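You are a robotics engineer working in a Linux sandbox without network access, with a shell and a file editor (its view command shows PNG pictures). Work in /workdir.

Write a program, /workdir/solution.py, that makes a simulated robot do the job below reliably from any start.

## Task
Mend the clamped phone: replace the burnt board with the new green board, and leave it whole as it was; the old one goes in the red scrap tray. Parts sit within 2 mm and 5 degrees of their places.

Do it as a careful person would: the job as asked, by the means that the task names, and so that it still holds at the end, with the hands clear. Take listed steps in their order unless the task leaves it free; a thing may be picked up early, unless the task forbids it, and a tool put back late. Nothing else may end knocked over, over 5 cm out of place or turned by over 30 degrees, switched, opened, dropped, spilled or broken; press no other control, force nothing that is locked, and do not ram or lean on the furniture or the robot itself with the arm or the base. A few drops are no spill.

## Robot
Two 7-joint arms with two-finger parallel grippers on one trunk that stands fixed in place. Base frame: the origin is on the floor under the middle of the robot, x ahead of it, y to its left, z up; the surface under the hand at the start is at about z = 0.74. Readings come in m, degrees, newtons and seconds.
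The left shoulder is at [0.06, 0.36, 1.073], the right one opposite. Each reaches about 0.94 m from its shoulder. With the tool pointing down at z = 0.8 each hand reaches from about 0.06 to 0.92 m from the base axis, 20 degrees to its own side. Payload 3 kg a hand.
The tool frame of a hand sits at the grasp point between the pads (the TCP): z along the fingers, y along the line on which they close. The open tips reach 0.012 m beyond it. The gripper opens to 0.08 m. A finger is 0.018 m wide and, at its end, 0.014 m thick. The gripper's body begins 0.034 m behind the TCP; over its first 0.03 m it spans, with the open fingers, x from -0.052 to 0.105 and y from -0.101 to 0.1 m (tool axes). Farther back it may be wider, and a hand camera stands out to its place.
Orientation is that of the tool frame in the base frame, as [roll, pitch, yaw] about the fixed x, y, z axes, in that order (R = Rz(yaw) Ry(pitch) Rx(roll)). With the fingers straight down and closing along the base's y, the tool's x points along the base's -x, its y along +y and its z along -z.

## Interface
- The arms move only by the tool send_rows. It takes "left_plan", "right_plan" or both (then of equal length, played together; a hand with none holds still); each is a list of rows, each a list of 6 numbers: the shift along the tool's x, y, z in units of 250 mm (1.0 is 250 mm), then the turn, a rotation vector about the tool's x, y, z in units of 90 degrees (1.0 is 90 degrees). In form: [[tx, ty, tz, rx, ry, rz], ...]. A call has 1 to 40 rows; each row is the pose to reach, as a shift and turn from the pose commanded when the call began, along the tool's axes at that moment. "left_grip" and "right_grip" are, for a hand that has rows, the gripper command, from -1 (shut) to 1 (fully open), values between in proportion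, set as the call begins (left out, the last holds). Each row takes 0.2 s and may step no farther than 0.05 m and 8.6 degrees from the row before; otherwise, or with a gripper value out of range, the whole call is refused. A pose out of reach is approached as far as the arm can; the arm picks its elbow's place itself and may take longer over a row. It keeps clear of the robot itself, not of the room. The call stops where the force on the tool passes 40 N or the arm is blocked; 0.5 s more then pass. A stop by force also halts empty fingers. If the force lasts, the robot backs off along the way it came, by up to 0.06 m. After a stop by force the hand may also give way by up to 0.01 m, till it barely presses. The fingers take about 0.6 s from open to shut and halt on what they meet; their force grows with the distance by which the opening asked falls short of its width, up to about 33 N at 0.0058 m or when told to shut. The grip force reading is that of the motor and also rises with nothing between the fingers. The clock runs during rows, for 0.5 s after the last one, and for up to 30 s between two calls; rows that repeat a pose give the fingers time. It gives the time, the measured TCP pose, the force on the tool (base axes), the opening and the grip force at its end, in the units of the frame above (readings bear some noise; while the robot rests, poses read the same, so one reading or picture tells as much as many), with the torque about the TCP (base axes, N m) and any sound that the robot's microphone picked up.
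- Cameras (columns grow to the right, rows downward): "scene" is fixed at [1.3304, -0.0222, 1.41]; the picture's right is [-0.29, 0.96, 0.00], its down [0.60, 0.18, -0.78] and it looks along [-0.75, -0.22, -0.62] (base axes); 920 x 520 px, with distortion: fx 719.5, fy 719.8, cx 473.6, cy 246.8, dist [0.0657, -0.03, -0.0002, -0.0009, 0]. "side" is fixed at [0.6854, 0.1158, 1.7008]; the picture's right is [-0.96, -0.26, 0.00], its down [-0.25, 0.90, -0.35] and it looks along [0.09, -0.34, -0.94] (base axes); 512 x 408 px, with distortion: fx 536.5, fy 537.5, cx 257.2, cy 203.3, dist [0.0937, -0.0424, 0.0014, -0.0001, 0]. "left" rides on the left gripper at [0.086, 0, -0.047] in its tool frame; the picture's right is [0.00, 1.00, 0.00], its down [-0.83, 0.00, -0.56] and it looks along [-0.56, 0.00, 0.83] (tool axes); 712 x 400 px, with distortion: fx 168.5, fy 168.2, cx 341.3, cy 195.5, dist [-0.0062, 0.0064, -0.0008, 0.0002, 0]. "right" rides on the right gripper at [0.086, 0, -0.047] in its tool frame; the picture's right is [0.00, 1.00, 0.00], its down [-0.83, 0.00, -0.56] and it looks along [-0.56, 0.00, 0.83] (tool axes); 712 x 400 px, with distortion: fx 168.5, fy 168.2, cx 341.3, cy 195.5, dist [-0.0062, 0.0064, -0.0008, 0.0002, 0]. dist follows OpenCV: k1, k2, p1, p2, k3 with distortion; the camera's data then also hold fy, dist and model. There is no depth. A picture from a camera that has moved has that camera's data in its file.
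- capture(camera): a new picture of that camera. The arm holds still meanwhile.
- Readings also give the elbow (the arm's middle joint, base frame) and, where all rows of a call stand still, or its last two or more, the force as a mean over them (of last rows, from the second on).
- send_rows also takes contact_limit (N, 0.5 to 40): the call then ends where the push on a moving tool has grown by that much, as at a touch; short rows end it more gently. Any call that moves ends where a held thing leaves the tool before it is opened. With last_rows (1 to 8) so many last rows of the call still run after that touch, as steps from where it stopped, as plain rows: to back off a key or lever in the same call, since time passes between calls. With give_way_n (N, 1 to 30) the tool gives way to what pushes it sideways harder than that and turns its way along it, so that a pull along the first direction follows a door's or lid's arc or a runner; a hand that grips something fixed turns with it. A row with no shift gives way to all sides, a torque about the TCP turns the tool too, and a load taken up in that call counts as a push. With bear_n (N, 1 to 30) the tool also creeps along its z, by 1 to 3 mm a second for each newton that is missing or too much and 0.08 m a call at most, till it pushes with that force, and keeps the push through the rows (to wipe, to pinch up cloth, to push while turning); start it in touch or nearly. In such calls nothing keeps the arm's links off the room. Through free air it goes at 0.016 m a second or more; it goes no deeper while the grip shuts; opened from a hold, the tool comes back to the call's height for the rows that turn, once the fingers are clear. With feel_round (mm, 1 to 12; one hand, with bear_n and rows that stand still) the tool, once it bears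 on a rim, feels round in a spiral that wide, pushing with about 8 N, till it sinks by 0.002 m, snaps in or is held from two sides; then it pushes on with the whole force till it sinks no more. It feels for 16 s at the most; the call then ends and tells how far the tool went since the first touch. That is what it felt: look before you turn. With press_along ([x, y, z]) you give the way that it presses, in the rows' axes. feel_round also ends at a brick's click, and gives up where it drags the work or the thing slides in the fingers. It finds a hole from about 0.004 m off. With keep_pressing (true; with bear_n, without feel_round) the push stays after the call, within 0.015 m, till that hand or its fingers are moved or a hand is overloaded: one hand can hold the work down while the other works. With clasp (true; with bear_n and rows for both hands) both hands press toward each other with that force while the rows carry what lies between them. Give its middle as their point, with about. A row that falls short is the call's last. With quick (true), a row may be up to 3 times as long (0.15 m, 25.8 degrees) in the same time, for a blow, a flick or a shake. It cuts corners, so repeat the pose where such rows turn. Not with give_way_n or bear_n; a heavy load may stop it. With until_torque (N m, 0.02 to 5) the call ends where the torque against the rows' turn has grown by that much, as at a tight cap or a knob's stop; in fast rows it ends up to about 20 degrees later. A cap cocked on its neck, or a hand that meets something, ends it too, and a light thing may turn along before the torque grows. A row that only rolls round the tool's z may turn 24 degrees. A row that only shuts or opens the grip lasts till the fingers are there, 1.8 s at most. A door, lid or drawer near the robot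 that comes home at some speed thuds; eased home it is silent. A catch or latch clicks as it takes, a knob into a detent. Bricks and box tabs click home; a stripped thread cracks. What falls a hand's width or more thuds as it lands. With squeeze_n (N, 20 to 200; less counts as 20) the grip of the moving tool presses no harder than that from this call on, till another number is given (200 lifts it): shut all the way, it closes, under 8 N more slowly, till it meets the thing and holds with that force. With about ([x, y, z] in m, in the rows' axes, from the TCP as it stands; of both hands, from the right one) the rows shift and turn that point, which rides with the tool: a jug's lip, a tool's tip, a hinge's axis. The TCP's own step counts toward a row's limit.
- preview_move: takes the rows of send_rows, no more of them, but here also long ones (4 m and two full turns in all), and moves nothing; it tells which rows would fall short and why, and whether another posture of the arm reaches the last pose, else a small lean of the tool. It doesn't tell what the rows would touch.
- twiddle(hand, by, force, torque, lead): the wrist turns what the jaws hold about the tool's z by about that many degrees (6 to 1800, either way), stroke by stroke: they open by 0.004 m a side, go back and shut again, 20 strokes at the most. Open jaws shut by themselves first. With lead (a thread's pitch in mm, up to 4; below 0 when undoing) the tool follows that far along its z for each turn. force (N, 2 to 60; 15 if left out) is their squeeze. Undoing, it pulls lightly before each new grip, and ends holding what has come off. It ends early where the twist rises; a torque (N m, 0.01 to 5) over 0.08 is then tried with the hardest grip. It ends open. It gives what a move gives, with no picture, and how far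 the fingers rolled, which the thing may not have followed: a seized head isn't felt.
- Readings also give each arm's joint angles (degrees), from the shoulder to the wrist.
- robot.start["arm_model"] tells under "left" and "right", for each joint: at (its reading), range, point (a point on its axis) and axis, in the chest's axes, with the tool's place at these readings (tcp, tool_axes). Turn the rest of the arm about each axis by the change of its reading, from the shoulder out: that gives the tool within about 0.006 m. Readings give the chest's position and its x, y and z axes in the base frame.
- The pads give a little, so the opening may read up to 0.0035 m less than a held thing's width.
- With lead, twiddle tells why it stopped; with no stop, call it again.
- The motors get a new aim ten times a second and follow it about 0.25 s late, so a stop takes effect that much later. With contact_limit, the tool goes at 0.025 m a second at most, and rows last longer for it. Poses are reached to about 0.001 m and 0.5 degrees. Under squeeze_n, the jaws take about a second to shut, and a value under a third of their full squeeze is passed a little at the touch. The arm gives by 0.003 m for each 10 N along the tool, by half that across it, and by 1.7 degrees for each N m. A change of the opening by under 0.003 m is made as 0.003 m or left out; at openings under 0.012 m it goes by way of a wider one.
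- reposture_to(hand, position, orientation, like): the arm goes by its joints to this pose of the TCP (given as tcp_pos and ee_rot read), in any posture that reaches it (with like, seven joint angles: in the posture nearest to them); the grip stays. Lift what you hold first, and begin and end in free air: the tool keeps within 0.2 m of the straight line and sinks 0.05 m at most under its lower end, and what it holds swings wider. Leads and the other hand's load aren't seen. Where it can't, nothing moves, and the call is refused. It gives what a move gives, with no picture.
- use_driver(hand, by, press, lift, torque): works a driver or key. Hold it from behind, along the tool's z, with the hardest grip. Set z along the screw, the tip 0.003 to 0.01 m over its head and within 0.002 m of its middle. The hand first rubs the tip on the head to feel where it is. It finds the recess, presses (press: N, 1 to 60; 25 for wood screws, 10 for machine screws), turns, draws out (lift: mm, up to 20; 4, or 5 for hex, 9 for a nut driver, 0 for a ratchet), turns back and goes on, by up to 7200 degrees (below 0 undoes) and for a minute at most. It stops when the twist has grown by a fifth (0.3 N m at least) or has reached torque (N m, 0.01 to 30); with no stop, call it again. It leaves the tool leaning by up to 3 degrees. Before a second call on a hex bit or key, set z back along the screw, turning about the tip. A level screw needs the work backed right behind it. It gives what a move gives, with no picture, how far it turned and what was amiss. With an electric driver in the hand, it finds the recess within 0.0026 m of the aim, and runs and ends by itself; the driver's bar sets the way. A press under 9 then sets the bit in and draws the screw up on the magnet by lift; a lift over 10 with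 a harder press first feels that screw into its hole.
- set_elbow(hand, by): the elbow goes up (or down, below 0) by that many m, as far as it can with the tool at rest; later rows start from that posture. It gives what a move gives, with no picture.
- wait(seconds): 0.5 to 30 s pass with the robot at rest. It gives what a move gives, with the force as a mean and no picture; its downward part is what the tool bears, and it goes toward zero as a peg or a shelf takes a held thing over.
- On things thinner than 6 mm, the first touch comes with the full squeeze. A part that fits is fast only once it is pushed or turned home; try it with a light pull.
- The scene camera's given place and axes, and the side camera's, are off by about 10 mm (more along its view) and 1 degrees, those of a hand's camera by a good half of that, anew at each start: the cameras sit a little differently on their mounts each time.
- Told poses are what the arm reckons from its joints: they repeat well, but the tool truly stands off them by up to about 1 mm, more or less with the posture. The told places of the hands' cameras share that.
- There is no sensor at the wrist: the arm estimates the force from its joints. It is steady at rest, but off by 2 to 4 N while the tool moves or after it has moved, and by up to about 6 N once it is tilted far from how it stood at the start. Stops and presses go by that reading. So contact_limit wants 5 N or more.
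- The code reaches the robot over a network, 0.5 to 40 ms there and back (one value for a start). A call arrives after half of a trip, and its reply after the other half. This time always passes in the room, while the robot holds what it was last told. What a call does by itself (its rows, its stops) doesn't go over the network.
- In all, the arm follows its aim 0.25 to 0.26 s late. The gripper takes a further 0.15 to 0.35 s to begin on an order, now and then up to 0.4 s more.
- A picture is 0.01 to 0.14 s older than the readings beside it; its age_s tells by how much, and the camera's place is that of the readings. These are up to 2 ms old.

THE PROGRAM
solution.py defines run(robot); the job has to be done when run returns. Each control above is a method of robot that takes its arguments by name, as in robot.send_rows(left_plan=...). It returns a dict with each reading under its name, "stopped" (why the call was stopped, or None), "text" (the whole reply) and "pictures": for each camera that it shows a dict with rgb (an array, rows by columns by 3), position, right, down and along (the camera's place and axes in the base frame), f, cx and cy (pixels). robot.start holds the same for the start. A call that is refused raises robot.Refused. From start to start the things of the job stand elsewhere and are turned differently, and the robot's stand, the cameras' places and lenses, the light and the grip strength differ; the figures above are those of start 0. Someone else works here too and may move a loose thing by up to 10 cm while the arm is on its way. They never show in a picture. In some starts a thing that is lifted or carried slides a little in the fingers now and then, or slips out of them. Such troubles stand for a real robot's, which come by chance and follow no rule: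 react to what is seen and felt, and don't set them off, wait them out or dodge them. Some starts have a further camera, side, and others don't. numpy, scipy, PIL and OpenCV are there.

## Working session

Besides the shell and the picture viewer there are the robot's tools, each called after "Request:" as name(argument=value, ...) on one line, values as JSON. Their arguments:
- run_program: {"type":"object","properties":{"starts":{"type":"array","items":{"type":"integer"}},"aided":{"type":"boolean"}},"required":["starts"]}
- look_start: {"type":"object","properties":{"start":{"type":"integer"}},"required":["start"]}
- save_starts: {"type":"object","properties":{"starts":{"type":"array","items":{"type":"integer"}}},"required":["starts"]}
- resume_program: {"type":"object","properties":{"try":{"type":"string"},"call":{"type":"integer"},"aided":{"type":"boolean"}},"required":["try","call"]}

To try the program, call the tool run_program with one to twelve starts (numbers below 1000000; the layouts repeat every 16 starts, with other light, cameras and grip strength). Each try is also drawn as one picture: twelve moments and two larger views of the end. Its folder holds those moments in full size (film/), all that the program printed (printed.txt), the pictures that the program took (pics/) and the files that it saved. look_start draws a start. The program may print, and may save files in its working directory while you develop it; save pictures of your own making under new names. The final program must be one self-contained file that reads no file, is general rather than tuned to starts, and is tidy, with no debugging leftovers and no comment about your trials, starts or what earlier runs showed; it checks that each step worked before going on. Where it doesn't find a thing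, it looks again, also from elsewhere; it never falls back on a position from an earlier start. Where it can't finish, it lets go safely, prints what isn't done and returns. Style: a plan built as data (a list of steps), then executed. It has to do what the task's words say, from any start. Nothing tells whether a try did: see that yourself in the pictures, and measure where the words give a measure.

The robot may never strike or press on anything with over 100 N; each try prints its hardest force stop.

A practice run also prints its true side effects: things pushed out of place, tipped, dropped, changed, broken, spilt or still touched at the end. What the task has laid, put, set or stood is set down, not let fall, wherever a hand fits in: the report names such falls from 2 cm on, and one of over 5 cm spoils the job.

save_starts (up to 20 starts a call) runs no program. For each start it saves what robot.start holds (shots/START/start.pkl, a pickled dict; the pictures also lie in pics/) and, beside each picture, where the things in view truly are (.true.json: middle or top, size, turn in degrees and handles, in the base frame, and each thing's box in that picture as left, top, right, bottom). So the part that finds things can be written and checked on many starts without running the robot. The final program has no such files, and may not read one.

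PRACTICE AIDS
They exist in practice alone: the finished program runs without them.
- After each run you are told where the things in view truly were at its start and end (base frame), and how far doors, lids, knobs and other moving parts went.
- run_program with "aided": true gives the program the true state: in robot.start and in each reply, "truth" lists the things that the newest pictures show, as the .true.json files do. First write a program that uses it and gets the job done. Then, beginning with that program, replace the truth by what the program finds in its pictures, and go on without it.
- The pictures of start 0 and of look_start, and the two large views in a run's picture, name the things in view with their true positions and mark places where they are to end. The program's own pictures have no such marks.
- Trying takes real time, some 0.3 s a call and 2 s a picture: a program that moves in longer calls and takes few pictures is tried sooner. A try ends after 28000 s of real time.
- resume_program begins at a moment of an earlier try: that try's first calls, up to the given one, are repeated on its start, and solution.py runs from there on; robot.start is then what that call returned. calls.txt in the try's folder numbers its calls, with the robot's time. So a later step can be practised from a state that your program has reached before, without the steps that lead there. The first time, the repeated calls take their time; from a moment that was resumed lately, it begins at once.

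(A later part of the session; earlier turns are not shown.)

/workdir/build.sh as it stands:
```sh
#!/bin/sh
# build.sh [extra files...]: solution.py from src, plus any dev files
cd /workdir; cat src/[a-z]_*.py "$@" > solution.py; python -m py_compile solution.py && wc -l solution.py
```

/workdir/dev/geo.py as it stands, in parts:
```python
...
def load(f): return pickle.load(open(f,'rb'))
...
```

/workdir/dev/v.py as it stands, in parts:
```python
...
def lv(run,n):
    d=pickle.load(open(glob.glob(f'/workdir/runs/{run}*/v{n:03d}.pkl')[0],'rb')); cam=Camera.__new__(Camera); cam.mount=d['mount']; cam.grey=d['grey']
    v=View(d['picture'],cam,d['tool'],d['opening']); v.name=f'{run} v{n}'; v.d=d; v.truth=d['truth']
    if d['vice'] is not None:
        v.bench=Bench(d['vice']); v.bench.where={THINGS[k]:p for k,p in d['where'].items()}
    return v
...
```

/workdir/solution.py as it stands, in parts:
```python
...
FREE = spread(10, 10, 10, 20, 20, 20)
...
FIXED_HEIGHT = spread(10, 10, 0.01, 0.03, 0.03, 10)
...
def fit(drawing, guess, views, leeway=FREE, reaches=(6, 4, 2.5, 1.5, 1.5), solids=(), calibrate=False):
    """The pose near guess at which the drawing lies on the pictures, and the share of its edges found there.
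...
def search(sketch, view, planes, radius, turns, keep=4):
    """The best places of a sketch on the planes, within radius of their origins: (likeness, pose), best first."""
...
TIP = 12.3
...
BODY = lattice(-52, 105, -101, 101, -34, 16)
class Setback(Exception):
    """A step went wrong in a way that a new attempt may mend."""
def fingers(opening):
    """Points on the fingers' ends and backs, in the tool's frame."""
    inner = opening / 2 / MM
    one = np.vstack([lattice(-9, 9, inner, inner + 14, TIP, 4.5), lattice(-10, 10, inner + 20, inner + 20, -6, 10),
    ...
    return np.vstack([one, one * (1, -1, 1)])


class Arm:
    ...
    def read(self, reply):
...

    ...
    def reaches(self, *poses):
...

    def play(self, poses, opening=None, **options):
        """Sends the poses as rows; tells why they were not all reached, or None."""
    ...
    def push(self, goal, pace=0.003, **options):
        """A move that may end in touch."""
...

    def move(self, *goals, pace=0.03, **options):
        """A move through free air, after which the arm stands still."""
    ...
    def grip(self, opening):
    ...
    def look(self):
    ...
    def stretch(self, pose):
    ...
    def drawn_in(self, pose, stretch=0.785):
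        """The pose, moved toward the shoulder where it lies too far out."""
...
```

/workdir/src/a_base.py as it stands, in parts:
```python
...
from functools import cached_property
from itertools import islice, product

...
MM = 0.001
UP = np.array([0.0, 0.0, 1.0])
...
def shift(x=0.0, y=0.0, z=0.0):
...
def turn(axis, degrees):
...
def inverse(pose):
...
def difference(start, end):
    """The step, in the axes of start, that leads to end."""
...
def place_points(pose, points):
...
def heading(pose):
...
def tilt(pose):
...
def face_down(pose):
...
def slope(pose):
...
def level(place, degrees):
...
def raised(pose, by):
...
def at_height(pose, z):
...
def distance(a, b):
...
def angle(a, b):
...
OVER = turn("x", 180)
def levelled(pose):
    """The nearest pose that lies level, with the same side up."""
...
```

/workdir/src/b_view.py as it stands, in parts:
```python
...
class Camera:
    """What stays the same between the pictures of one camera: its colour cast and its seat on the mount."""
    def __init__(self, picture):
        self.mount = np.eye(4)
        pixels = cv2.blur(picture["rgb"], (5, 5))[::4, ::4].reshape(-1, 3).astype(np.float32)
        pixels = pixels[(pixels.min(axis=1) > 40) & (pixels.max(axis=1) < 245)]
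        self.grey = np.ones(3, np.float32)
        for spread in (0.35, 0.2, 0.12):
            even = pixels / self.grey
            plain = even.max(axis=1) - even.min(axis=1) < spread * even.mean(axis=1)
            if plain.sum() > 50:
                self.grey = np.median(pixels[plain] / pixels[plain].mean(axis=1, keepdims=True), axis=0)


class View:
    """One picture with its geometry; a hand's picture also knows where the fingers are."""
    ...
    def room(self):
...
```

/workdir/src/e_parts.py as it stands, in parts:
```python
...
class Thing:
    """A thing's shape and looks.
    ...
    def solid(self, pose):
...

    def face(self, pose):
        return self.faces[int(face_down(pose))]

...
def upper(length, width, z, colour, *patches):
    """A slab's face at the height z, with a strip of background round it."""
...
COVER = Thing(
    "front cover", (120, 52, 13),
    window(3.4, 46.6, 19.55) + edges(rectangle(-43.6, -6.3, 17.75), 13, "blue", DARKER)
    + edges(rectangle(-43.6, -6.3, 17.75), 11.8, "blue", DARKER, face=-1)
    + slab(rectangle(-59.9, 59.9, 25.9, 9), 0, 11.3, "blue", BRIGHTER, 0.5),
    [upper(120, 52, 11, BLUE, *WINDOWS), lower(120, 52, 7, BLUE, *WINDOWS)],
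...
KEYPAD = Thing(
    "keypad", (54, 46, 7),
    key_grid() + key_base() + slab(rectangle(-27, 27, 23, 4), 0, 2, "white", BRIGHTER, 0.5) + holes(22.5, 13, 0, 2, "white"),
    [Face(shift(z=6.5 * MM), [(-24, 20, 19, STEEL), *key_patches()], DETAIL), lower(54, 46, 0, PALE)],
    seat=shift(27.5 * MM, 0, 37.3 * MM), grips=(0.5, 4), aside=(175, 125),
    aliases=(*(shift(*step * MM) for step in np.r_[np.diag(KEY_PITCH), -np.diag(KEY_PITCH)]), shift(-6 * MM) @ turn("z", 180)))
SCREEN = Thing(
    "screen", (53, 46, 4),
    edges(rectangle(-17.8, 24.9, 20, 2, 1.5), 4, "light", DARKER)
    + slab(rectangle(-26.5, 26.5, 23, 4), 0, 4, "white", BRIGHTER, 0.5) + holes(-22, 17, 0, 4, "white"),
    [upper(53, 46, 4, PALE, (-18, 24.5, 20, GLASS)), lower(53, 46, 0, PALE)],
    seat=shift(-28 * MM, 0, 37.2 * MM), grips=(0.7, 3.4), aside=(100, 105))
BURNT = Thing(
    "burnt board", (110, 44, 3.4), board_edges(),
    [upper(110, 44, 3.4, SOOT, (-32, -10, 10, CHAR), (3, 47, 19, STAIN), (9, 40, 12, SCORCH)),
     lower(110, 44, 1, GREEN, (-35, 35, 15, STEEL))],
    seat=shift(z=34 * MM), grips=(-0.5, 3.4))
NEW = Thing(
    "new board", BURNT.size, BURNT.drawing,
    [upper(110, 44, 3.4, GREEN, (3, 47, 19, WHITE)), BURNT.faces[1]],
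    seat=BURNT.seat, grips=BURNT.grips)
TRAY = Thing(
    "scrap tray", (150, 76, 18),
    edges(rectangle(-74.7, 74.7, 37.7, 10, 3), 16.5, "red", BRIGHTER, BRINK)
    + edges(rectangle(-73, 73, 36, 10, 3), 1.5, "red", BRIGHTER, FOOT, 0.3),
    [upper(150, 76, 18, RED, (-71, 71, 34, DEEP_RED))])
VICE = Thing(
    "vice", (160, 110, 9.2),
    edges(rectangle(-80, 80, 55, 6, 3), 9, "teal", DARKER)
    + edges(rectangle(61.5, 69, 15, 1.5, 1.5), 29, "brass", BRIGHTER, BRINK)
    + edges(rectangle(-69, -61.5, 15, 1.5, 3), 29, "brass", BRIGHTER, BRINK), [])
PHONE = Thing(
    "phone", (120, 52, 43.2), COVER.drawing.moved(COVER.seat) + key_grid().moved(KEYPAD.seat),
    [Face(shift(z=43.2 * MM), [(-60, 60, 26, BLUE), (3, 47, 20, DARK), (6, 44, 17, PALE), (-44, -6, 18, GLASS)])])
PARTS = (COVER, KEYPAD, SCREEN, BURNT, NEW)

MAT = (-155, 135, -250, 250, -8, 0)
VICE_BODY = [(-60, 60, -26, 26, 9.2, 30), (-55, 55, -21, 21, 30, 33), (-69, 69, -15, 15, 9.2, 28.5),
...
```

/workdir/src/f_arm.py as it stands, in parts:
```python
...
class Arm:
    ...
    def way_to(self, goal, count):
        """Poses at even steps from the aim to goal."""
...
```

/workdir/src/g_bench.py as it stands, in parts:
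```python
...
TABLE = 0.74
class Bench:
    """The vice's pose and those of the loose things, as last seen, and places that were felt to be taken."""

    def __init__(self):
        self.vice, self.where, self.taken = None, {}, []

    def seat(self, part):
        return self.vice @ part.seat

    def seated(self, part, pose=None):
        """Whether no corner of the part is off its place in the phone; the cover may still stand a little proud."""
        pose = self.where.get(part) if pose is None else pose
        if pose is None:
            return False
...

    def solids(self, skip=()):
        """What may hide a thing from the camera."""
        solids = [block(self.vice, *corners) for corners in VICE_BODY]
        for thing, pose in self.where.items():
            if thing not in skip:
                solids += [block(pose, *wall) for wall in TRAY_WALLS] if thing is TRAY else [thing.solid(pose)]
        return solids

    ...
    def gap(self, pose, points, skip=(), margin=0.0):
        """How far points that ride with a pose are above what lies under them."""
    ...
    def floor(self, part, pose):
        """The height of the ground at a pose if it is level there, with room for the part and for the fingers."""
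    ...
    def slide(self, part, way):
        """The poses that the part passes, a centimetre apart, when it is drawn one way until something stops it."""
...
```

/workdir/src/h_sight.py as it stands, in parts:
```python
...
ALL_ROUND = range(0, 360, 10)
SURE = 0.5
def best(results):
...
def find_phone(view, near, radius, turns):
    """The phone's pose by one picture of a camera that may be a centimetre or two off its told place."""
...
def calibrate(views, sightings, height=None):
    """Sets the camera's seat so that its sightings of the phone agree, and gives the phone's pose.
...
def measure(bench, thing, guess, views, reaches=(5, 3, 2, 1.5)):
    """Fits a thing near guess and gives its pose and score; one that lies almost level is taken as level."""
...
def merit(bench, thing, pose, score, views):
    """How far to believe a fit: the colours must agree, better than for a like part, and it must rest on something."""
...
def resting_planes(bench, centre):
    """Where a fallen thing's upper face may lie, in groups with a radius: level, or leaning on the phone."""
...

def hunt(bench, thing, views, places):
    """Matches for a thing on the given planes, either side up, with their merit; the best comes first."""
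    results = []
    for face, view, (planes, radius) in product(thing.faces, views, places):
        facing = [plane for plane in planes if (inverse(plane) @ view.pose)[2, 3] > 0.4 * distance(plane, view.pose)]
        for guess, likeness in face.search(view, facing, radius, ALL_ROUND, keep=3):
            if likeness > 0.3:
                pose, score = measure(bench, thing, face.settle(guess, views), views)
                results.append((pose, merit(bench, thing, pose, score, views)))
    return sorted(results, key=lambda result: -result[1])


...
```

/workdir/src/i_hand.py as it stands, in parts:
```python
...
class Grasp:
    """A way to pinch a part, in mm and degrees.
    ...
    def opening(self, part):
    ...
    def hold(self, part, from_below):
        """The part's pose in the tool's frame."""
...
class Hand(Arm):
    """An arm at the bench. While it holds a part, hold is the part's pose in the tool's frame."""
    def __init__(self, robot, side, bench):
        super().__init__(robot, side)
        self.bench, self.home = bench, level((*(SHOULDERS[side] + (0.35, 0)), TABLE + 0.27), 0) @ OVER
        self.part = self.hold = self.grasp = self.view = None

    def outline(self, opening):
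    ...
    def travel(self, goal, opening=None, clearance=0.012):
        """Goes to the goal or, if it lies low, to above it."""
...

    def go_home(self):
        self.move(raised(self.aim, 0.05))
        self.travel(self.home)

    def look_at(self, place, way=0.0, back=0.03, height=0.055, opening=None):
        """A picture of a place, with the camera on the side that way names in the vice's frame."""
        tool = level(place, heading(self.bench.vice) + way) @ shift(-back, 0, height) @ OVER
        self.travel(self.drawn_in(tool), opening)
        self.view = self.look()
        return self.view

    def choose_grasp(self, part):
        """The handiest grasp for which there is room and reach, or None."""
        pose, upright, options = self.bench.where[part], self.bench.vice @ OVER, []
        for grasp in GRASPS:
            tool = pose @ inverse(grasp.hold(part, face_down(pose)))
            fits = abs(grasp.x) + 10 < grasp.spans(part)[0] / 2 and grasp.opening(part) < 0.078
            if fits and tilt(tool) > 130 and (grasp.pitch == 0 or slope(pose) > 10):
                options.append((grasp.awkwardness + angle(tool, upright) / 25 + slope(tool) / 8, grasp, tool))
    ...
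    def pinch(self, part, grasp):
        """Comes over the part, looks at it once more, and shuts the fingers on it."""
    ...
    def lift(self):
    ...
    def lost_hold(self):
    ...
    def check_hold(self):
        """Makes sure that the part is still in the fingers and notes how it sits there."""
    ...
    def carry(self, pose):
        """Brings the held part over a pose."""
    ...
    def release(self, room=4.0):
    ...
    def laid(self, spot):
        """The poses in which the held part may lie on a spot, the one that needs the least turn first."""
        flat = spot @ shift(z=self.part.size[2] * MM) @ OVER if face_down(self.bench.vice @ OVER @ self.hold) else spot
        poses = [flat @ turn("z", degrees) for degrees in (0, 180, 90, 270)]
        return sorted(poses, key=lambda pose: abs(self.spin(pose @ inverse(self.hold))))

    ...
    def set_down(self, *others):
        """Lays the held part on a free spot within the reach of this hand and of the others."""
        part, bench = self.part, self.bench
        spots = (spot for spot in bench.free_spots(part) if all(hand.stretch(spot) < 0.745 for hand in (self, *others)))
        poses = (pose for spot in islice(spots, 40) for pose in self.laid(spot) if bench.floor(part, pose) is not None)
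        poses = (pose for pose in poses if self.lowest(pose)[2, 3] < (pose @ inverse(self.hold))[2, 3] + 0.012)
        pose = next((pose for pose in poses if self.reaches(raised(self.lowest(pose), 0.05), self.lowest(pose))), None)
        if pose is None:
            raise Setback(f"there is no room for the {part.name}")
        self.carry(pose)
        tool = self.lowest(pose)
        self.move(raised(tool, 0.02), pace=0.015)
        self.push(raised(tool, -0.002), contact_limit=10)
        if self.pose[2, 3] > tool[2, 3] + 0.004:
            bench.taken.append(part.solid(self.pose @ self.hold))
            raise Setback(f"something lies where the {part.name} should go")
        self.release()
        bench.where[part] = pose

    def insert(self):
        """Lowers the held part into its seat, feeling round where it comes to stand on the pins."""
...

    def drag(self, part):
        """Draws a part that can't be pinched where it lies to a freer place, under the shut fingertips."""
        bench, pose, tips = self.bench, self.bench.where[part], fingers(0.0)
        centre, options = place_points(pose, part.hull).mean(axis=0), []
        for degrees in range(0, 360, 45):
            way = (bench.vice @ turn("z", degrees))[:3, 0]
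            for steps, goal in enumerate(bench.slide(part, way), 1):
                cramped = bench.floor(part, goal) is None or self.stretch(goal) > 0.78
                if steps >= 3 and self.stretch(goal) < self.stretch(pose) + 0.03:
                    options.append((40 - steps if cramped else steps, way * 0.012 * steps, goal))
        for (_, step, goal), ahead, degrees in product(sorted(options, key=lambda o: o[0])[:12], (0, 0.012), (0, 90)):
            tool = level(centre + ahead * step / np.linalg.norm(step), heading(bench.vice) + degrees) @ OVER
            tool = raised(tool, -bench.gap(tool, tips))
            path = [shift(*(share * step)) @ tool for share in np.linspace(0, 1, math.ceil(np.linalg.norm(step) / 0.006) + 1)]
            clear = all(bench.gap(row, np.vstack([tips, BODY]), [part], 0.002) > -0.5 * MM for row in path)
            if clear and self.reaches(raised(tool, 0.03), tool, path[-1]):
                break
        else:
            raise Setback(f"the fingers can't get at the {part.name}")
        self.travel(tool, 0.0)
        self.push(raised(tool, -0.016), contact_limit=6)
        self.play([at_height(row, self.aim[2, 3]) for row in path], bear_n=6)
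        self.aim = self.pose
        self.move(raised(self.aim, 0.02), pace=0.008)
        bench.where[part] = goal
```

```bash
cd /workdir && python - <<'E'
p='src/i_hand.py'; s=open(p).read()
s=s.replace("TABLE + 0.27), 0) @ OVER","TABLE + 0.27), 180) @ OVER")
s=s.replace("face_down(self.bench.vice @ OVER @ self.hold)","face_down(OVER @ self.hold)")
s=s.replace('''    def go_home(self):
        self.move(raised(self.aim, 0.05))
        self.travel(self.home)
''','''    def go_home(self):
        self.move(raised(self.aim, 0.05))
        self.travel(self.home)

    def point_level(self, tool):
        """Brings the tool to a level pose, from behind and with the camera on top."""
        behind = tool @ shift(z=-0.18)
        self.travel(behind @ turn("y", -90))
        self.move(behind, tool @ shift(z=-0.03))
        self.move(tool, pace=0.008)

    def point_down(self):
        """Backs the tool out of a level pose."""
        if slope(self.aim) > 70:
            behind = self.aim @ shift(z=-0.18)
            self.move(self.aim @ shift(z=-0.03), pace=0.008)
            self.move(behind, behind @ turn("y", -90))
''')
s=s.replace('''        self.release()
        bench.where[part] = pose
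''','''        self.release()
        bench.where[part] = bench.put[part] = pose
''')
a=s.index("    def drag(self, part):")
s=s[:a]+'''    def ways_out(self, part):
        """Level steps that would take a part to a freer place, the best first."""
        bench, pose, options = self.bench, self.bench.where[part], []
        for degrees in range(0, 360, 45):
            way = (bench.vice @ turn("z", degrees))[:3, 0]
            for count, goal in enumerate(bench.slide(part, way), 1):
                if count >= 3 and self.stretch(goal) < max(0.78, self.stretch(pose)):
                    free = bench.floor(part, goal) is not None and self.stretch(goal) < 0.78
                    options.append((count if free else 40 - count, way * 0.01 * count))
        return [step for _, step in sorted(options, key=lambda option: option[0])]

    def drag(self, part, steps):
        """Draws a part along under the shut fingertips, by the first of the steps for which there is room."""
        bench, pose, tips = self.bench, self.bench.where[part], fingers(0.0)
        for step, ahead, degrees in product(steps[:30], (0, 0.012), (0, 90)):
            length = np.linalg.norm(step)
            tool = level(part.middle(pose) + ahead * step / length, heading(bench.vice) + degrees) @ OVER
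            tool = raised(tool, -bench.gap(tool, tips))
            path = [shift(*(share * step)) @ tool for share in np.linspace(0, 1.2, math.ceil(length / 0.005) + 1)]
            clear = all(bench.gap(row, np.vstack([tips, BODY]), [part], 0.002) > -0.5 * MM for row in path)
            if clear and self.reaches(raised(tool, 0.03), tool, path[-1]):
                break
        else:
            raise Setback(f"the fingers can't get at the {part.name}")
        self.travel(tool, 0.0)
        self.push(raised(tool, -0.016), contact_limit=6)
        bench.lose(part, shift(*step) @ pose)
        self.play([at_height(row, self.aim[2, 3]) for row in path], bear_n=6)
        self.aim = self.pose
        self.move(raised(self.aim, 0.02), pace=0.008)
'''
open(p,'w').write(s)

p='src/g_bench.py'; s=open(p).read()
s=s.replace('''    """The vice's pose and those of the loose things, as last seen, and places that were felt to be taken."""

    def __init__(self):
        self.vice, self.where, self.taken = None, {}, []
''','''    """What is known of the bench.

    where holds the loose things' poses as last seen, put the spots where they were laid down, lost the poses near
    which to search for the missing ones, and taken the places where something unknown was felt.
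    """

    def __init__(self):
        self.vice, self.where, self.put, self.lost, self.taken = None, {}, {}, {}, []

    def lose(self, thing, near):
        self.where.pop(thing, None)
        self.lost[thing] = near
''')
s=s.replace('''    def solids(self, skip=()):''','''    def on_phone(self, part):
        points = place_points(inverse(self.vice) @ self.where[part], part.underside) / MM
        return bool(((abs(points[:, 0]) < 62) & (abs(points[:, 1]) < 28)).any())

    def in_tray(self, part):
        points = abs(place_points(inverse(self.where[TRAY]) @ self.where[part], part.underside)) / MM
        return bool((points.max(axis=0) < (74, 37, 13)).all())

    def solids(self, skip=()):''')
open(p,'w').write(s)

p='src/e_parts.py'; s=open(p).read()
s=s.replace('''    def face(self, pose):''','''    def middle(self, pose):
        return place_points(pose, self.size[2] / 2 * MM * UP)

    def face(self, pose):''')
s=s.replace('''PARTS = (COVER, KEYPAD, SCREEN, BURNT, NEW)
''','''PARTS = (COVER, KEYPAD, SCREEN, BURNT, NEW)
GOES_IN_AFTER = {NEW: (), SCREEN: (NEW,), KEYPAD: (SCREEN,), COVER: (SCREEN, KEYPAD)}
''')
open(p,'w').write(s)

p='src/b_view.py'; s=open(p).read()
s=s.replace("        self.mount = np.eye(4)\n","        self.mount, self.calibrated = np.eye(4), False\n")
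open(p,'w').write(s)

p='src/h_sight.py'; s=open(p).read()
s=s.replace('''def hunt(''','''def best_sides(bench, pose):
    """The two sides, as turns in the vice's frame, from which a thing's upper face shows best."""
    normal = (inverse(bench.vice) @ pose)[:3, 2] * (-1 if face_down(pose) else 1)
    return sorted((0, 90, 180, 270), key=lambda way: way / 700 - normal @ turn("z", way)[:3, 0])[:2]


def hunt(''')
open(p,'w').write(s)
E
cat > src/j_job.py <<'E'


# ------------------------------------------------------------------ the work

ROUNDS = 7
SEARCH_PLACES = ((0, 0), (0.02, 0.12), (0.15, 0.06), (-0.1, 0.05), (0, 0.25), (0.2, 0.22), (0, -0.08))
PULLS = ((3, 0), (4.5, 0), (6, 0), (6, 1.5), (6, -1.5), (7, 2.5), (7, -2.5), (8, 4), (8, -4))


class Job:
    """hand does the work; helper only lends a hand to turn a part over. shaken means that the phone needs a new look."""

    def __init__(self, robot):
        self.robot, self.bench = robot, Bench()
        self.hand = self.helper = None
        self.shaken = False

    @property
    def latched(self):
        """Whether the cover's catch holds, by what it was last heard to do."""
        return next((sound for sound in reversed(self.hand.sounds) if sound in ("pop", "snap")), "snap") == "snap"

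    # -------------------------------------------------------------- taking stock

    def find_phone_from_afar(self):
        results = []
        for name in ("scene", "side"):
            if name in self.robot.start["pictures"] and best(results)[1] < 0.8:
                picture = self.robot.capture(camera=name)["pictures"][name]
                view = View(picture, Camera(picture))
                results += PHONE.faces[0].search(view, [shift(0.6, 0, TABLE + 0.05)], 0.45, ALL_ROUND, keep=1)
        phone, likeness = best(results)
        if likeness < 0.5:
            raise Setback("the phone is not in view")
        return phone

    def survey(self):
        """Measures the phone from several sides and by touch, which also calibrates the hand's camera."""
        phone, bench = self.find_phone_from_afar(), self.bench
        if self.hand is None:
            sides = ("right", "left") if phone[1, 3] < 0 else ("left", "right")
            self.hand, self.helper = (Hand(self.robot, side, bench) for side in sides)
        self.helper.move(self.helper.home, pace=0.04)
        hand, views, sightings = self.hand, [], []
        hand.camera.mount = np.eye(4)

        def sight(tool, radius, turns):
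            hand.move(*hand.way_to(hand.drawn_in(tool, 0.77), 3), opening=0.03)
            views.append(hand.look())
            pose, score = find_phone(views[-1], phone, radius, turns)
            if score < SURE:
                raise Setback("the phone is not where it seemed to be")
            sightings.append(pose)

        sight(hand.drawn_in(phone @ shift(-0.02, 0, 0.18) @ OVER, hand.stretch(phone) - 0.1), 0.07, range(-20, 21, 5))
        phone = levelled(sightings[0])
        for degrees in (0, 60, 120, 180):
            sight(phone @ shift(z=0.125) @ turn("z", degrees) @ OVER, 0.035, (-4, 0, 4))
        phone, _ = calibrate(views, sightings)

        top = (PHONE.size[2] + TIP) * MM
        touch = phone @ shift(-0.02, 0, top) @ OVER
        hand.move(*(hand.drawn_in(pose, 0.78) for pose in hand.way_to(raised(touch, 0.07), 3)))
        hand.move(raised(touch, 0.025))
        if not hand.push(raised(touch, -0.025), contact_limit=6) or abs(hand.pose[2, 3] - touch[2, 3]) > 0.023:
            hand.move(raised(touch, 0.07))
            raise Setback("the fingers did not meet the cover")
        sightings = [fit(PHONE.drawing, phone, [view], FREE, (1.5, 1.5))[0] for view in views]
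        phone, _ = calibrate(views, sightings, hand.pose[2, 3] - top)
        hand.move(raised(hand.aim, 0.02))
        for back in (0.04, 0.0):
            hand.move(phone @ shift(-back, 0, 0.085) @ OVER)
            views.append(hand.look())
        phone, score = fit(PHONE.drawing, phone, views, FIXED_HEIGHT, (2.5, 1.5, 1.5), calibrate=True)
        if score < SURE:
            raise Setback("the pictures of the phone do not agree")

        hand.camera.calibrated = True
        bench.vice = levelled(phone)
        bench.where = {part: bench.seat(part) for part in (BURNT, SCREEN, KEYPAD, COVER)}
        for thing in (TRAY, NEW):
            pose, belief = best(hunt(bench, thing, views[:1], resting_planes(bench, views[0].tool[:3, 3])[:1]))
            bench.where[thing] = pose if belief > 0.4 else self.seek(thing)

    def check_vice(self):
        """Follows the vice, with what is seated in it, in the newest picture."""
        hand, bench = self.hand, self.bench
        solids = bench.solids() + ([hand.part.solid(hand.view.tool @ hand.hold)] if hand.part else [])
        vice, score = fit(VICE.drawing, bench.vice, [hand.view], FIXED_HEIGHT, (4, 2.5, 1.5, 1.5), solids)
        if score > SURE:
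            for part in filter(bench.seated, PARTS):
                bench.where[part] = vice @ inverse(bench.vice) @ bench.where[part]
            bench.vice = vice

    def locate(self, thing):
        """Looks closely at a thing where it was last seen, or else searches for it."""
        bench, views = self.bench, []
        if thing in bench.where:
            for way in best_sides(bench, bench.where[thing]):
                views.append(self.hand.look_at(bench.where[thing][:3, 3], way))
                if bench.on_phone(thing) and way == 0:
                    self.check_vice()
                pose, score = measure(bench, thing, bench.where[thing], views)
                if score > 0.65 and slope(pose) < 1:
                    break
            if score > SURE and merit(bench, thing, pose, score, views) > 0.1:
                bench.where[thing] = pose
                return pose
            bench.lose(thing, bench.where[thing])
        bench.where[thing] = self.seek(thing)
        return bench.where[thing]

    def seek(self, thing):
        """Searches round where a thing went missing, then all over the bench, and checks each find from close by."""
        hand, bench = self.hand, self.bench
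        places = [bench.lost.get(thing, bench.vice)] + [bench.vice @ shift(x, y) for x, y in SEARCH_PLACES]
        for place in places:
            centre, checked = at_height(place, bench.vice[2, 3])[:3, 3], []
            views = [hand.look_at(centre, way, 0.0, 0.12, 0.08) for way in (0, 90)]
            for pose, belief in hunt(bench, thing, views, resting_planes(bench, centre)):
                if belief > 0.14 and len(checked) < 2 and all(distance(pose, other) > 0.03 for other in checked):
                    checked.append(pose)
                    close = [hand.look_at(pose[:3, 3], way, 0.02, 0.07) for way in best_sides(bench, pose)]
                    again, score = measure(bench, thing, pose, close)
                    pose, belief = best([(again, merit(bench, thing, again, score, close))]
                                        + hunt(bench, thing, close, [([pose @ thing.face(pose).pose], 0.03)]))
                    if belief > 0.25:
                        return pose
        raise Setback(f"the {thing.name} is not to be seen")

    # -------------------------------------------------------------- moving parts

    def bring(self, part, arrived, deliver, goal=None):
        """Takes and delivers a part until it is seen to have arrived; one that can't be pinched is dragged first."""
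        hand, bench = self.hand, self.bench
        for _ in range(ROUNDS):
            pose = self.locate(part)
            if arrived():
                return
            grasp = hand.choose_grasp(part)
            if grasp is None:
                home = [(goal[:3, 3] - pose[:3, 3]) * (1, 1, 0)] if goal is not None and distance(goal, pose) < 0.04 else []
                hand.drag(part, home + hand.ways_out(part))
                continue
            tidy = grasp.square and slope(pose) < 4
            caught = part is COVER and self.latched
            hand.pinch(part, grasp)
            if caught:
                self.unlatch()
            hand.lift()
            deliver(tidy)
        raise Setback(f"the {part.name} does not come to its place")

    def unlatch(self):
        """Pulls the cover, and rocks it if need be, too lightly to lift the vice."""
        hand, start = self.hand, self.hand.aim
        for pull, degrees in PULLS:
            hand.push(raised(start, pull * MM) @ turn("y", degrees))
            if not self.latched:
                hand.push(raised(start, 8 * MM))
            if not self.latched:
                return
        hand.push(start)
        hand.release()
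        self.bench.where[COVER] = self.bench.seat(COVER)
        raise Setback("the cover's catch holds")

    def turn_over(self):
        """Passes a part that is held by its underside to the helper, who lays it down face up."""
        giver, taker, part = self.hand, self.helper, self.hand.part
        giver.point_level(level((0.5, 0, TABLE + 0.15), 90 if giver.side == "right" else -90) @ OVER @ turn("y", 90))
        giver.check_hold()
        pose = giver.pose @ giver.hold
        grasp = max((Grasp(way, higher=-3, room=10) for way in (0, 180)), key=lambda g: (pose @ inverse(g.hold(part, False)))[2, 0])
        tool = pose @ inverse(grasp.hold(part, False))
        beside = (inverse(tool) @ giver.pose)[0, 3]
        taker.grip(grasp.opening(part))
        taker.point_level(tool @ shift(beside - math.copysign(0.023, beside)))
        taker.grip(0)
        if taker.opening < (part.size[1] - 4) * MM:
            taker.grip(grasp.opening(part))
            raise Setback(f"the other hand missed the {part.name}")
        taker.part, taker.grasp, taker.hold = part, grasp, inverse(taker.pose) @ pose
        giver.part = None
        giver.grip(grasp.opening(part))
        giver.point_down()
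        giver.go_home()
        taker.point_down()
        taker.set_down(giver)
        taker.go_home()

    def drop_in_tray(self):
        hand, bench, part = self.hand, self.bench, self.hand.part

        def bed():
            poses = hand.laid(bench.where[TRAY] @ shift(z=0.004))
            return next(pose for pose in poses if abs(pose[:3, 0] @ bench.where[TRAY][:3, 0]) > 0.9)

        hand.carry(bed())
        tray, score = fit(TRAY.drawing, bench.where[TRAY], [hand.view], FIXED_HEIGHT, solids=[part.solid(hand.pose @ hand.hold)])
        if score < SURE:
            bench.lose(TRAY, tray)
            raise Setback("the tray has moved")
        bench.where[TRAY] = tray
        pose = bed()
        tool = pose @ inverse(hand.hold)
        tool = raised(tool, 1.5 * MM - bench.gap(tool, hand.outline(hand.opening + 0.006), margin=0.002))
        hand.move(at_height(tool, hand.aim[2, 3]))
        hand.push(tool, contact_limit=10)
        hand.release(2.5)
        bench.where[part] = pose

    # -------------------------------------------------------------- the steps

    def lay_aside(self, part):
        bench = self.bench
        self.bring(part, lambda: part in bench.put and distance(bench.where[part], bench.put[part]) < 0.025,
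                   lambda tidy: self.hand.set_down())

    def scrap(self, part):
        if TRAY not in self.bench.where:
            self.locate(TRAY)
        self.bring(part, lambda: self.bench.in_tray(part),
                   lambda tidy: self.drop_in_tray() if tidy else self.hand.set_down(), self.bench.where[TRAY])

    def install(self, part):
        hand, bench = self.hand, self.bench

        def arrived():
            if bench.on_phone(part):
                self.shaken = not bench.seated(part)
            elif self.shaken:
                self.shaken = False
                for earlier in GOES_IN_AFTER[part]:
                    self.install(earlier)
                self.locate(part)
            return bench.seated(part)

        def deliver(tidy):
            if self.shaken or not tidy:
                hand.set_down()
            elif face_down(OVER @ hand.hold):
                self.turn_over()
            else:
                hand.carry(bench.seat(part))
                self.check_vice()
                hand.insert()

        self.bring(part, arrived, deliver)

    def press_home(self, part):
        """Presses on the cover's rims until its catch snaps; where it won't, the cover comes off again."""
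        hand, bench = self.hand, self.bench
        if self.shaken:
            self.install(part)
        for x in (-0.004, 0.04, -0.04):
            if not self.latched:
                tool = bench.seat(part) @ shift(x, 0, (part.size[2] + TIP) * MM) @ OVER
                hand.travel(tool, 0.038, 0.006)
                hand.move(raised(tool, 0.005))
                rest, stopped = hand.force, hand.push(raised(tool, -0.002))
                while not (self.latched or stopped) and hand.force[2] - rest[2] < 34 and hand.aim[2, 3] > tool[2, 3] - 0.03:
                    sideways = (hand.force - rest)[:2] * 0.15 * MM
                    stopped = hand.push(shift(*sideways, -0.002) @ hand.aim)
                hand.move(raised(tool, 0.015), pace=0.008)
        if not self.latched:
            self.lay_aside(part)
            raise Setback("the cover has not snapped in")
        if not bench.seated(part, self.locate(part)):
            raise Setback("the cover does not sit flush")

    def withdraw(self):
        self.hand.go_home()

    def regroup(self):
        """After a setback: gets both hands free, and notes where a part has slipped out of them."""
        if self.bench.vice is None:
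            return
        self.shaken = True
        for hand in sorted((self.hand, self.helper), key=lambda hand: hand.part is not None):
            if hand.part:
                hand.grip(0)
            if hand.lost_hold():
                self.bench.lose(hand.part, hand.pose)
                hand.part = None
            hand.point_down()
            hand.travel(hand.aim)
            if hand.part:
                hand.set_down(self.hand)
            if hand is self.helper and distance(hand.aim, hand.home) > 0.01:
                hand.go_home()


# ------------------------------------------------------------------ the plan

@dataclass
class Step:
    title: str
    action: Callable
    things: tuple = ()


PLAN = [
    Step("find the phone, the new board and the tray", Job.survey),
    Step("take the cover off", Job.lay_aside, (COVER,)),
    Step("take the keypad out", Job.lay_aside, (KEYPAD,)),
    Step("take the screen out", Job.lay_aside, (SCREEN,)),
    Step("put the burnt board in the scrap tray", Job.scrap, (BURNT,)),
    Step("fit the new board", Job.install, (NEW,)),
    Step("fit the screen", Job.install, (SCREEN,)),
    Step("fit the keypad", Job.install, (KEYPAD,)),
    Step("put the cover on", Job.install, (COVER,)),
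    Step("press the cover home", Job.press_home, (COVER,)),
    Step("take the hand away", Job.withdraw),
]
LET_GO = Step("let go and take the hand away", Job.withdraw)
ATTEMPTS = 6


def carry_out(job, step, regroup_first=False):
    for attempt in range(ATTEMPTS):
        try:
            if attempt or regroup_first:
                job.regroup()
            step.action(job, *step.things)
            print(f"Done: {step.title}")
            return True
        except (Setback, job.robot.Refused) as setback:
            print(f"Setback ({step.title}): {setback}")
    return False


def run(robot):
    job = Job(robot)
    for number, step in enumerate(PLAN):
        if not carry_out(job, step):
            if job.bench.vice is not None:
                carry_out(job, LET_GO, regroup_first=True)
            print("Not done: " + "; ".join(left.title for left in PLAN[number:]))
            return
E
sed -i 's/^from itertools import islice, product/from itertools import islice, product\nfrom typing import Callable/' src/a_base.py
cat > dev/hook.py <<'E'


# ---- dev instrumentation
import builtins, pickle, traceback, time as _time
Thing.__repr__ = lambda s: s.name
_log = open('log.txt', 'w'); _S = dict(n=0, job=None, truth=None, t=0, calls=0, hist=[])
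def print(*a):
    builtins.print(*a, file=_log, flush=True)
    if str(a[0]).startswith(('Setback', 'Not done', 'CRASH')): builtins.print(str(a[0]).replace('Setback ', '')[:90])
def _v(a, b):
    d = difference(a, b); return ' '.join(f'{x:.1f}' for x in np.r_[d[:3] * 1000, np.degrees(d[3:])])
def _p(p): return 'None' if p is None else f'[{p[0,3]*1000:.1f} {p[1,3]*1000:.1f} {p[2,3]*1000:.1f} h{heading(p):.1f} t{tilt(p):.1f}]'
_NAMES = {'front cover': 'front cover', 'keypad': 'keypad', 'screen': 'small screen', 'burnt board': 'burnt board', 'new board': 'new green board', 'scrap tray': 'red scrap tray'}
def _truth(thing):
    for t in _S['truth'] or []:
        if t['name'] == _NAMES[thing.name]: return f"TRUE {t['centre']} foot {t['foot_top_z']} h{(t['yaw']+90)%360-180:.0f} t{t['tilt']}"
    return ''
class _Robot:
    def __init__(s, r): s.r = r; s.start = r.start; s.Refused = r.Refused
    def __getattr__(s, name):
        def call(**kw):
            reply = getattr(s.r, name)(**kw); _S['calls'] += 1
            if name == 'capture': _S['truth'] = reply.get('truth')
            if name == 'preview_move' and 'fall short' in reply['text']: print('     preview', reply['text'][:150].replace('\n', ' '))
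            _S['t'] = reply.get('time', _S['t']); _S['heard'] = reply.get('heard')
            return reply
        return call
def _wrap(owner, name, after, before=None):
    old = owner[name] if isinstance(owner, dict) else getattr(owner, name)
    def new(*a, **k):
        if before: before(*a, **k)
        r = old(*a, **k)
        if after: after(r, *a, **k)
        return r
    if isinstance(owner, dict): owner[name] = new
    else: setattr(owner, name, new)
def _look(v, arm):
    _S['n'] += 1; job = _S['job']; v.name = f"v{_S['n']:03d}"
    st = dict(picture=v.picture, tool=v.tool, opening=v.opening, mount=arm.camera.mount, grey=arm.camera.grey, truth=_S['truth'],
              part=arm.part and arm.part.name, hold=arm.hold, vice=job.bench.vice,
              where={k.name: p for k, p in job.bench.where.items()})
    pickle.dump(st, open(v.name + '.pkl', 'wb')); print(f"  look {v.name} call {_S['calls']} t {_S['t']}", _p(v.tool))
_wrap(Arm, 'look', _look)
_wrap(Arm, 'play', lambda r, arm, poses, opening=None, **k: print(f"    play {arm.side[0]} {len(poses)} to", _p(poses[-1]), 'e', _v(poses[-1], arm.pose), 'F', arm.force, 'w', arm.opening, r or '', _S['heard'] or ''))
_g = globals()
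_wrap(_g, 'find_phone', lambda r, *a: print('  find_phone', _p(r[0]), round(r[1], 2)))
_wrap(Job, 'find_phone_from_afar', lambda r, job: print('  afar', _p(r)))
_wrap(_g, 'calibrate', lambda r, views, *a: print('  calibrate', _p(r[0]), round(r[1], 2), 'mount', _v(np.eye(4), views[0].camera.mount)))
_wrap(_g, 'in_hand', lambda r, part, hold, view: print('  in_hand', part.name, _v(hold, r[0]), round(r[1], 2), _p(view.tool @ r[0]), _truth(part)))
def _hunted(r, bench, thing, *a):
    _S['quiet'] = False; seen = []
    for p, m in r:
        if len(seen) < 3 and all(distance(p, o) > .004 or angle(p, o) > 8 for o, _ in seen): seen.append((p, m))
    print('  hunt', thing.name, *[f'{_p(p)} {m:.2f}' for p, m in seen], _truth(thing))
_wrap(_g, 'hunt', _hunted, lambda *a: _S.update(quiet=True))
_wrap(_g, 'measure', lambda r, bench, thing, guess, views, *a: _S.get('quiet') or print('   measure', thing.name, len(views), _p(r[0]), round(r[1], 2), 'm', round(merit(bench, thing, *r, views), 2), 'seat ' + _v(bench.seat(thing), r[0]) if distance(bench.seat(thing), r[0]) < .02 else '', _truth(thing)))
_wrap(Job, 'check_vice', lambda r, job: print('  vice', _p(job.bench.vice)))
_wrap(Job, '__init__', lambda r, job, robot: _S.update(job=job))
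_wrap(Hand, 'choose_grasp', lambda r, hand, part: print(' GRASP', part.name, r))
_wrap(Hand, 'drag', None, lambda hand, part, steps: print(' DRAG', part.name, [np.round(s * 1000) for s in steps[:3]]))
for _o, _n in ((Job, 'seek'), (Job, 'turn_over'), (Job, 'regroup'), (Hand, 'set_down'), (Hand, 'insert')):
    _wrap(_o, _n, None, lambda *a, n=_n: print(' ' + n.upper()))
_run = run
def run(robot):
    t = _time.time()
    try: _run(_Robot(robot))
    except Exception: print('CRASH ' + traceback.format_exc()[-80:]); print(traceback.format_exc())
    print('real', round(_time.time() - t), 'cpu', round(_time.process_time()))
E
sed -i "s/v.bench=Bench(d\['vice'\]);/v.bench=Bench(); v.bench.vice=d['vice'];/; s/\[f-h\]_/[f-i]_/" dev/v.py
./build.sh dev/hook.py && python -m pyflakes solution.py 2>&1 | head
cat > t2.py <<'E'
exec(open('/workdir/dev/v.py').read())
for n in range(16):
    s=pickle.load(open(f'/workdir/shots/{n}/start.pkl','rb')); out=[]
    for name in ('scene','side'):
        if name in s['pictures']:
            p=s['pictures'][name]; r=PHONE.faces[0].search(View(p,Camera(p)),[shift(.6,0,TABLE+.05)],.45,ALL_ROUND,2)
            out.append(f'{name} {r[0][0][:2,3]*1000} h{heading(r[0][0]):.0f} {r[0][1]:.2f} (next {r[1][1]:.2f} d{distance(r[0][0],r[1][0])*1000:.0f})')
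    print(n,*out)
E
python t2.py 2>&1 | tail -17 | cut -c1-200
```

```text
1621 solution.py
python3.13: No module named pyflakes
0 scene [ 808.5 -198. ] h90 0.94 (next 0.68 d50) side [ 835.5 -204. ] h90 0.80 (next 0.60 d43)
1 scene [ 841.5 -183. ] h90 0.92 (next 0.68 d45) side [ 844.5 -195. ] h90 0.87 (next 0.64 d50)
2 scene [ 826.5 -217.5] h90 0.95 (next 0.64 d47) side [ 838.5 -198. ] h90 0.70 (next 0.56 d82)
3 scene [ 828. -186.] h90 0.92 (next 0.62 d49) side [ 838.5 -196.5] h90 0.85 (next 0.64 d42)
4 scene [ 816. -216.] h90 0.96 (next 0.68 d41) side [ 849.  -190.5] h90 0.93 (next 0.69 d45)
5 scene [ 858. -183.] h90 0.88 (next 0.63 d48) side [ 832.5 -205.5] h90 0.75 (next 0.55 d22)
6 scene [ 831.  -229.5] h90 0.96 (next 0.68 d41) side [ 840. -225.] h90 0.87 (next 0.66 d43)
7 scene [ 849.  -196.5] h90 0.94 (next 0.67 d39) side [ 810. -276.] h90 0.54 (next 0.53 d74)
8 scene [ 837. -216.] h90 0.96 (next 0.69 d40) side [ 835.5 -205.5] h90 0.78 (next 0.59 d42)
9 scene [ 847.5 -216. ] h90 0.93 (next 0.65 d44) side [ 843. -210.] h90 0.82 (next 0.62 d25)
10 scene [ 820.5 -210. ] h90 0.96 (next 0.66 d47) side [ 798.  -280.5] h90 0.54 (next 0.53 d72)
11 scene [ 844.5 -210. ] h90 0.94 (next 0.66 d48) side [ 843.  -199.5] h90 0.85 (next 0.63 d44)
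12 scene [ 829.5 -220.5] h90 0.96 (next 0.69 d43) side [ 834. -204.] h90 0.67 (next 0.56 d84)
13 scene [ 816. -204.] h90 0.96 (next 0.70 d44) side [ 796.5 -277.5] h90 0.56 (next 0.55 d164)
14 scene [ 849. -213.] h90 0.92 (next 0.61 d49) side [ 841.5 -201. ] h90 0.95 (next 0.71 d44)
15 scene [ 823.5 -195. ] h90 0.96 (next 0.67 d50) side [ 835.5 -199.5] h90 0.58 (next 0.54 d82)
```

```bash
cd /workdir && sed -i 's/if likeness < 0.5:/if likeness < 0.62:/' src/j_job.py && ./build.sh dev/hook.py
```

```text
1621 solution.py
```

Request:
run_program(starts=[3,5], aided=true)

```text
start 3: the program ran to its end; ended at 363 s after 246 calls; force stops 0; side effects: none; picture: runs/023_start3/film.png
truly, at the start (base frame, m): new green board middle [0.714, -0.203, 0.758], turned -180.0 degrees; small screen middle [0.836, -0.231, 0.787], turned -180.0 degrees; keypad middle [0.836, -0.175, 0.789], turned -180.0 degrees; rear shell middle [0.836, -0.203, 0.781], turned -180.0 degrees; front cover middle [0.836, -0.203, 0.785], turned -180.0 degrees; scrap top [0.631, -0.203, 0.752], turned -180.0 degrees; red scrap tray middle [0.631, -0.203, 0.757], turned -180.0 degrees
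truly, at the end (base frame, m): new green board middle [0.836, -0.203, 0.784], turned -180.0 degrees; small screen middle [0.836, -0.23, 0.787], turned -180.0 degrees; keypad middle [0.836, -0.175, 0.789], turned 180.0 degrees; rear shell middle [0.836, -0.203, 0.781], turned -180.0 degrees; front cover middle [0.836, -0.203, 0.785], turned -180.0 degrees; burnt board middle [0.631, -0.202, 0.754], turned 180.0 degrees; scrap top [0.631, -0.203, 0.752], turned -180.0 degrees; red scrap tray middle [0.631, -0.203, 0.757], turned -180.0 degrees
(take the cover off): the arm stopped: stopped in row 20 (right hand): the held thing left

start 5: the program ran to its end; ended at 166 s after 53 calls; force stops 0; side effects: none; picture: runs/023_start5/film.png
truly, at the start (base frame, m): new green board middle [0.714, -0.203, 0.758], turned -180.0 degrees; small screen middle [0.836, -0.231, 0.787], turned -180.0 degrees; keypad middle [0.836, -0.175, 0.789], turned -180.0 degrees; rear shell middle [0.836, -0.203, 0.781], turned -180.0 degrees; front cover middle [0.836, -0.203, 0.785], turned -180.0 degrees; scrap top [0.631, -0.203, 0.752], turned -180.0 degrees; red scrap tray middle [0.631, -0.203, 0.757], turned -180.0 degrees
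truly, at the end (base frame, m): new green board middle [0.714, -0.203, 0.758], turned -180.0 degrees; small screen middle [0.836, -0.231, 0.787], turned -180.0 degrees; keypad middle [0.836, -0.175, 0.789], turned -180.0 degrees; rear shell middle [0.836, -0.203, 0.781], turned -180.0 degrees; front cover middle [0.836, -0.203, 0.785], turned -180.0 degrees; scrap top [0.631, -0.203, 0.752], turned -180.0 degrees; red scrap tray middle [0.631, -0.203, 0.757], turned -180.0 degrees; phone vice middle [0.836, -0.203, 0.762], turned -180.0 degrees; repair job board middle [0.836, -0.213, 0.748], turned -180.0 degrees; repair leaflet middle [0.861, -0.479, 0.873], turned -178.0 degrees
CRASH            ~~~~~~~~~~^^^^^^^^^^^^^^^^^^^^^^
IndexError: list index out of range
```

```bash
cd /workdir && tail -32 runs/023_start5/log.txt | cut -c1-170; grep -v "play" runs/023_start3/log.txt | sed -n '12,40p' | cut -c1-210; tail -1 runs/023_start3/log.txt
```

```text
         ~~~~^^^^^^^^^^^^^^^
  File "solution.py", line 1549, in run
    if not carry_out(job, step):
           ~~~~~~~~~^^^^^^^^^^^
  File "solution.py", line 1538, in carry_out
    step.action(job, *step.things)
    ~~~~~~~~~~~^^^^^^^^^^^^^^^^^^^
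  File "solution.py", line 1296, in survey
    bench.where[thing] = pose if belief > 0.4 else self.seek(thing)
                                                   ~~~~~~~~~^^^^^^^
  File "solution.py", line 1585, in new
    r = old(*a, **k)
  File "solution.py", line 1339, in seek
    + hunt(bench, thing, close, [([pose @ thing.face(pose).pose], 0.03)]))
      ~~~~^^^^^^^^^^^^^^^^^^^^^^^^^^^^^^^^^^^^^^^^^^^^^^^^^^^^^^^^^^^^^^^
  File "solution.py", line 1585, in new
    r = old(*a, **k)
  File "solution.py", line 959, in hunt
    results.append((pose, merit(bench, thing, pose, score, views)))
                          ~~~~~^^^^^^^^^^^^^^^^^^^^^^^^^^^^^^^^^^
  File "solution.py", line 933, in merit
    return score * max(thing.likeness(pose, views), 0.0) * rests
                       ~~~~~~~~~~~~~~^^^^^^^^^^^^^
  File "solution.py", line 554, in likeness
    return float(self.face(pose).likeness(pose[None], views)[0])
                 ~~~~~~~~~^^^^^^
  File "solution.py", line 548, in face
    return self.faces[int(face_down(pose))]
           ~~~~~~~~~~^^^^^^^^^^^^^^^^^^^^^^
IndexError: list index out of range

real 157 cpu 68
  calibrate [836.0 -202.8 738.2 h89.8 t0.1] 0.89 mount 1.4 -2.6 -1.3 0.8 -0.2 -0.9
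  calibrate [836.0 -202.8 748.1 h89.8 t0.1] 0.89 mount 1.5 3.0 -9.5 0.8 -0.2 -0.9
  look v006 call 19 t 37.9 [836.3 -242.8 832.9 h89.9 t180.0]
  look v007 call 21 t 39.2 [836.2 -203.5 833.3 h89.9 t180.0]
  hunt scrap tray [631.1 -202.0 749.1 h89.9 t0.0] 0.88 [619.9 -226.2 686.0 h-135.6 t71.6] 0.00 [625.0 -236.7 699.9 h70.9 t64.8] 0.00 TRUE [0.631, -0.203, 0.757] foot [0.748, 0.766] h90 t0
  hunt new board [714.3 -201.7 759.5 h89.6 t2.9] 0.86 [713.4 -154.2 750.7 h-88.0 t22.9] 0.32 [717.6 -173.3 796.6 h-95.9 t132.1] 0.32 TRUE [0.714, -0.203, 0.758] foot [0.756, 0.759] h90 t0
Done: find the phone, the new board and the tray
  look v008 call 23 t 47.4 [834.7 -232.8 833.2 h89.4 t179.9]
  vice [836.3 -203.0 748.1 h89.8 t0.0]
   measure front cover 1 [836.1 -203.8 777.6 h89.9 t0.0] 0.87 m 0.57 seat -0.7 0.1 -0.7 0.0 0.0 0.1 TRUE [0.836, -0.203, 0.785] foot [0.778, 0.791] h90 t0
 GRASP front cover Grasp(way=0, x=0, higher=0, pitch=0, room=7)
  look v009 call 26 t 49.7 [836.5 -203.7 812.0 h89.9 t179.9]
   measure front cover 1 [836.1 -203.8 777.9 h89.8 t0.0] 0.82 m 0.57 seat -0.8 0.2 -0.4 0.0 0.0 -0.0 TRUE [0.836, -0.203, 0.785] foot [0.778, 0.791] h90 t0
   measure front cover 2 [836.1 -203.8 777.9 h89.8 t0.0] 0.84 m 0.57 seat -0.7 0.2 -0.4 0.0 -0.0 -0.0 TRUE [0.836, -0.203, 0.785] foot [0.778, 0.791] h90 t0
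  look v010 call 36 t 61.7 [836.1 -203.7 821.2 h89.9 t179.8]
  in_hand front cover 1.0 0.4 -0.2 0.1 -0.9 0.0 0.76 [835.8 -202.6 806.3 h89.9 t0.9] TRUE [0.836, -0.203, 0.813] foot [0.806, 0.819] h90 t0
 SET_DOWN
Setback (take the cover off): the arm stopped: stopped in row 20 (right hand): the held thing left the tool; the commanded pose is now the measured one
 REGROUP
 SEEK
  look v011 call 43 t 72.2 [658.1 67.8 867.8 h89.7 t179.8]
  look v012 call 45 t 76.5 [658.4 67.7 868.1 h179.8 t179.9]
  hunt front cover [658.4 68.2 739.7 h91.1 t0.0] 0.78 [657.8 67.1 740.5 h-87.3 t8.1] 0.42 [658.4 68.1 764.2 h91.1 t180.0] 0.29 TRUE [0.659, 0.068, 0.747] foot [0.74, 0.753] h91 t0
  look v013 call 47 t 91.7 [658.4 48.0 809.2 h89.6 t179.8]
  look v014 call 49 t 96.0 [678.0 68.3 809.8 h179.8 t179.9]
   measure front cover 2 [658.6 68.0 740.1 h91.1 t0.0] 0.84 m 0.69  TRUE [0.659, 0.068, 0.747] foot [0.74, 0.753] h91 t0
  hunt front cover [658.6 68.0 740.1 h91.1 t0.0] 0.69 [657.9 66.6 740.7 h-87.5 t7.2] 0.36 [658.6 68.0 764.6 h91.0 t180.0] 0.26 TRUE [0.659, 0.068, 0.747] foot [0.74, 0.753] h91 t0
 GRASP front cover Grasp(way=0, x=0, higher=0, pitch=0, room=7)
  look v015 call 52 t 105.2 [658.7 67.5 785.8 h91.2 t179.6]
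real 310 cpu 34
```

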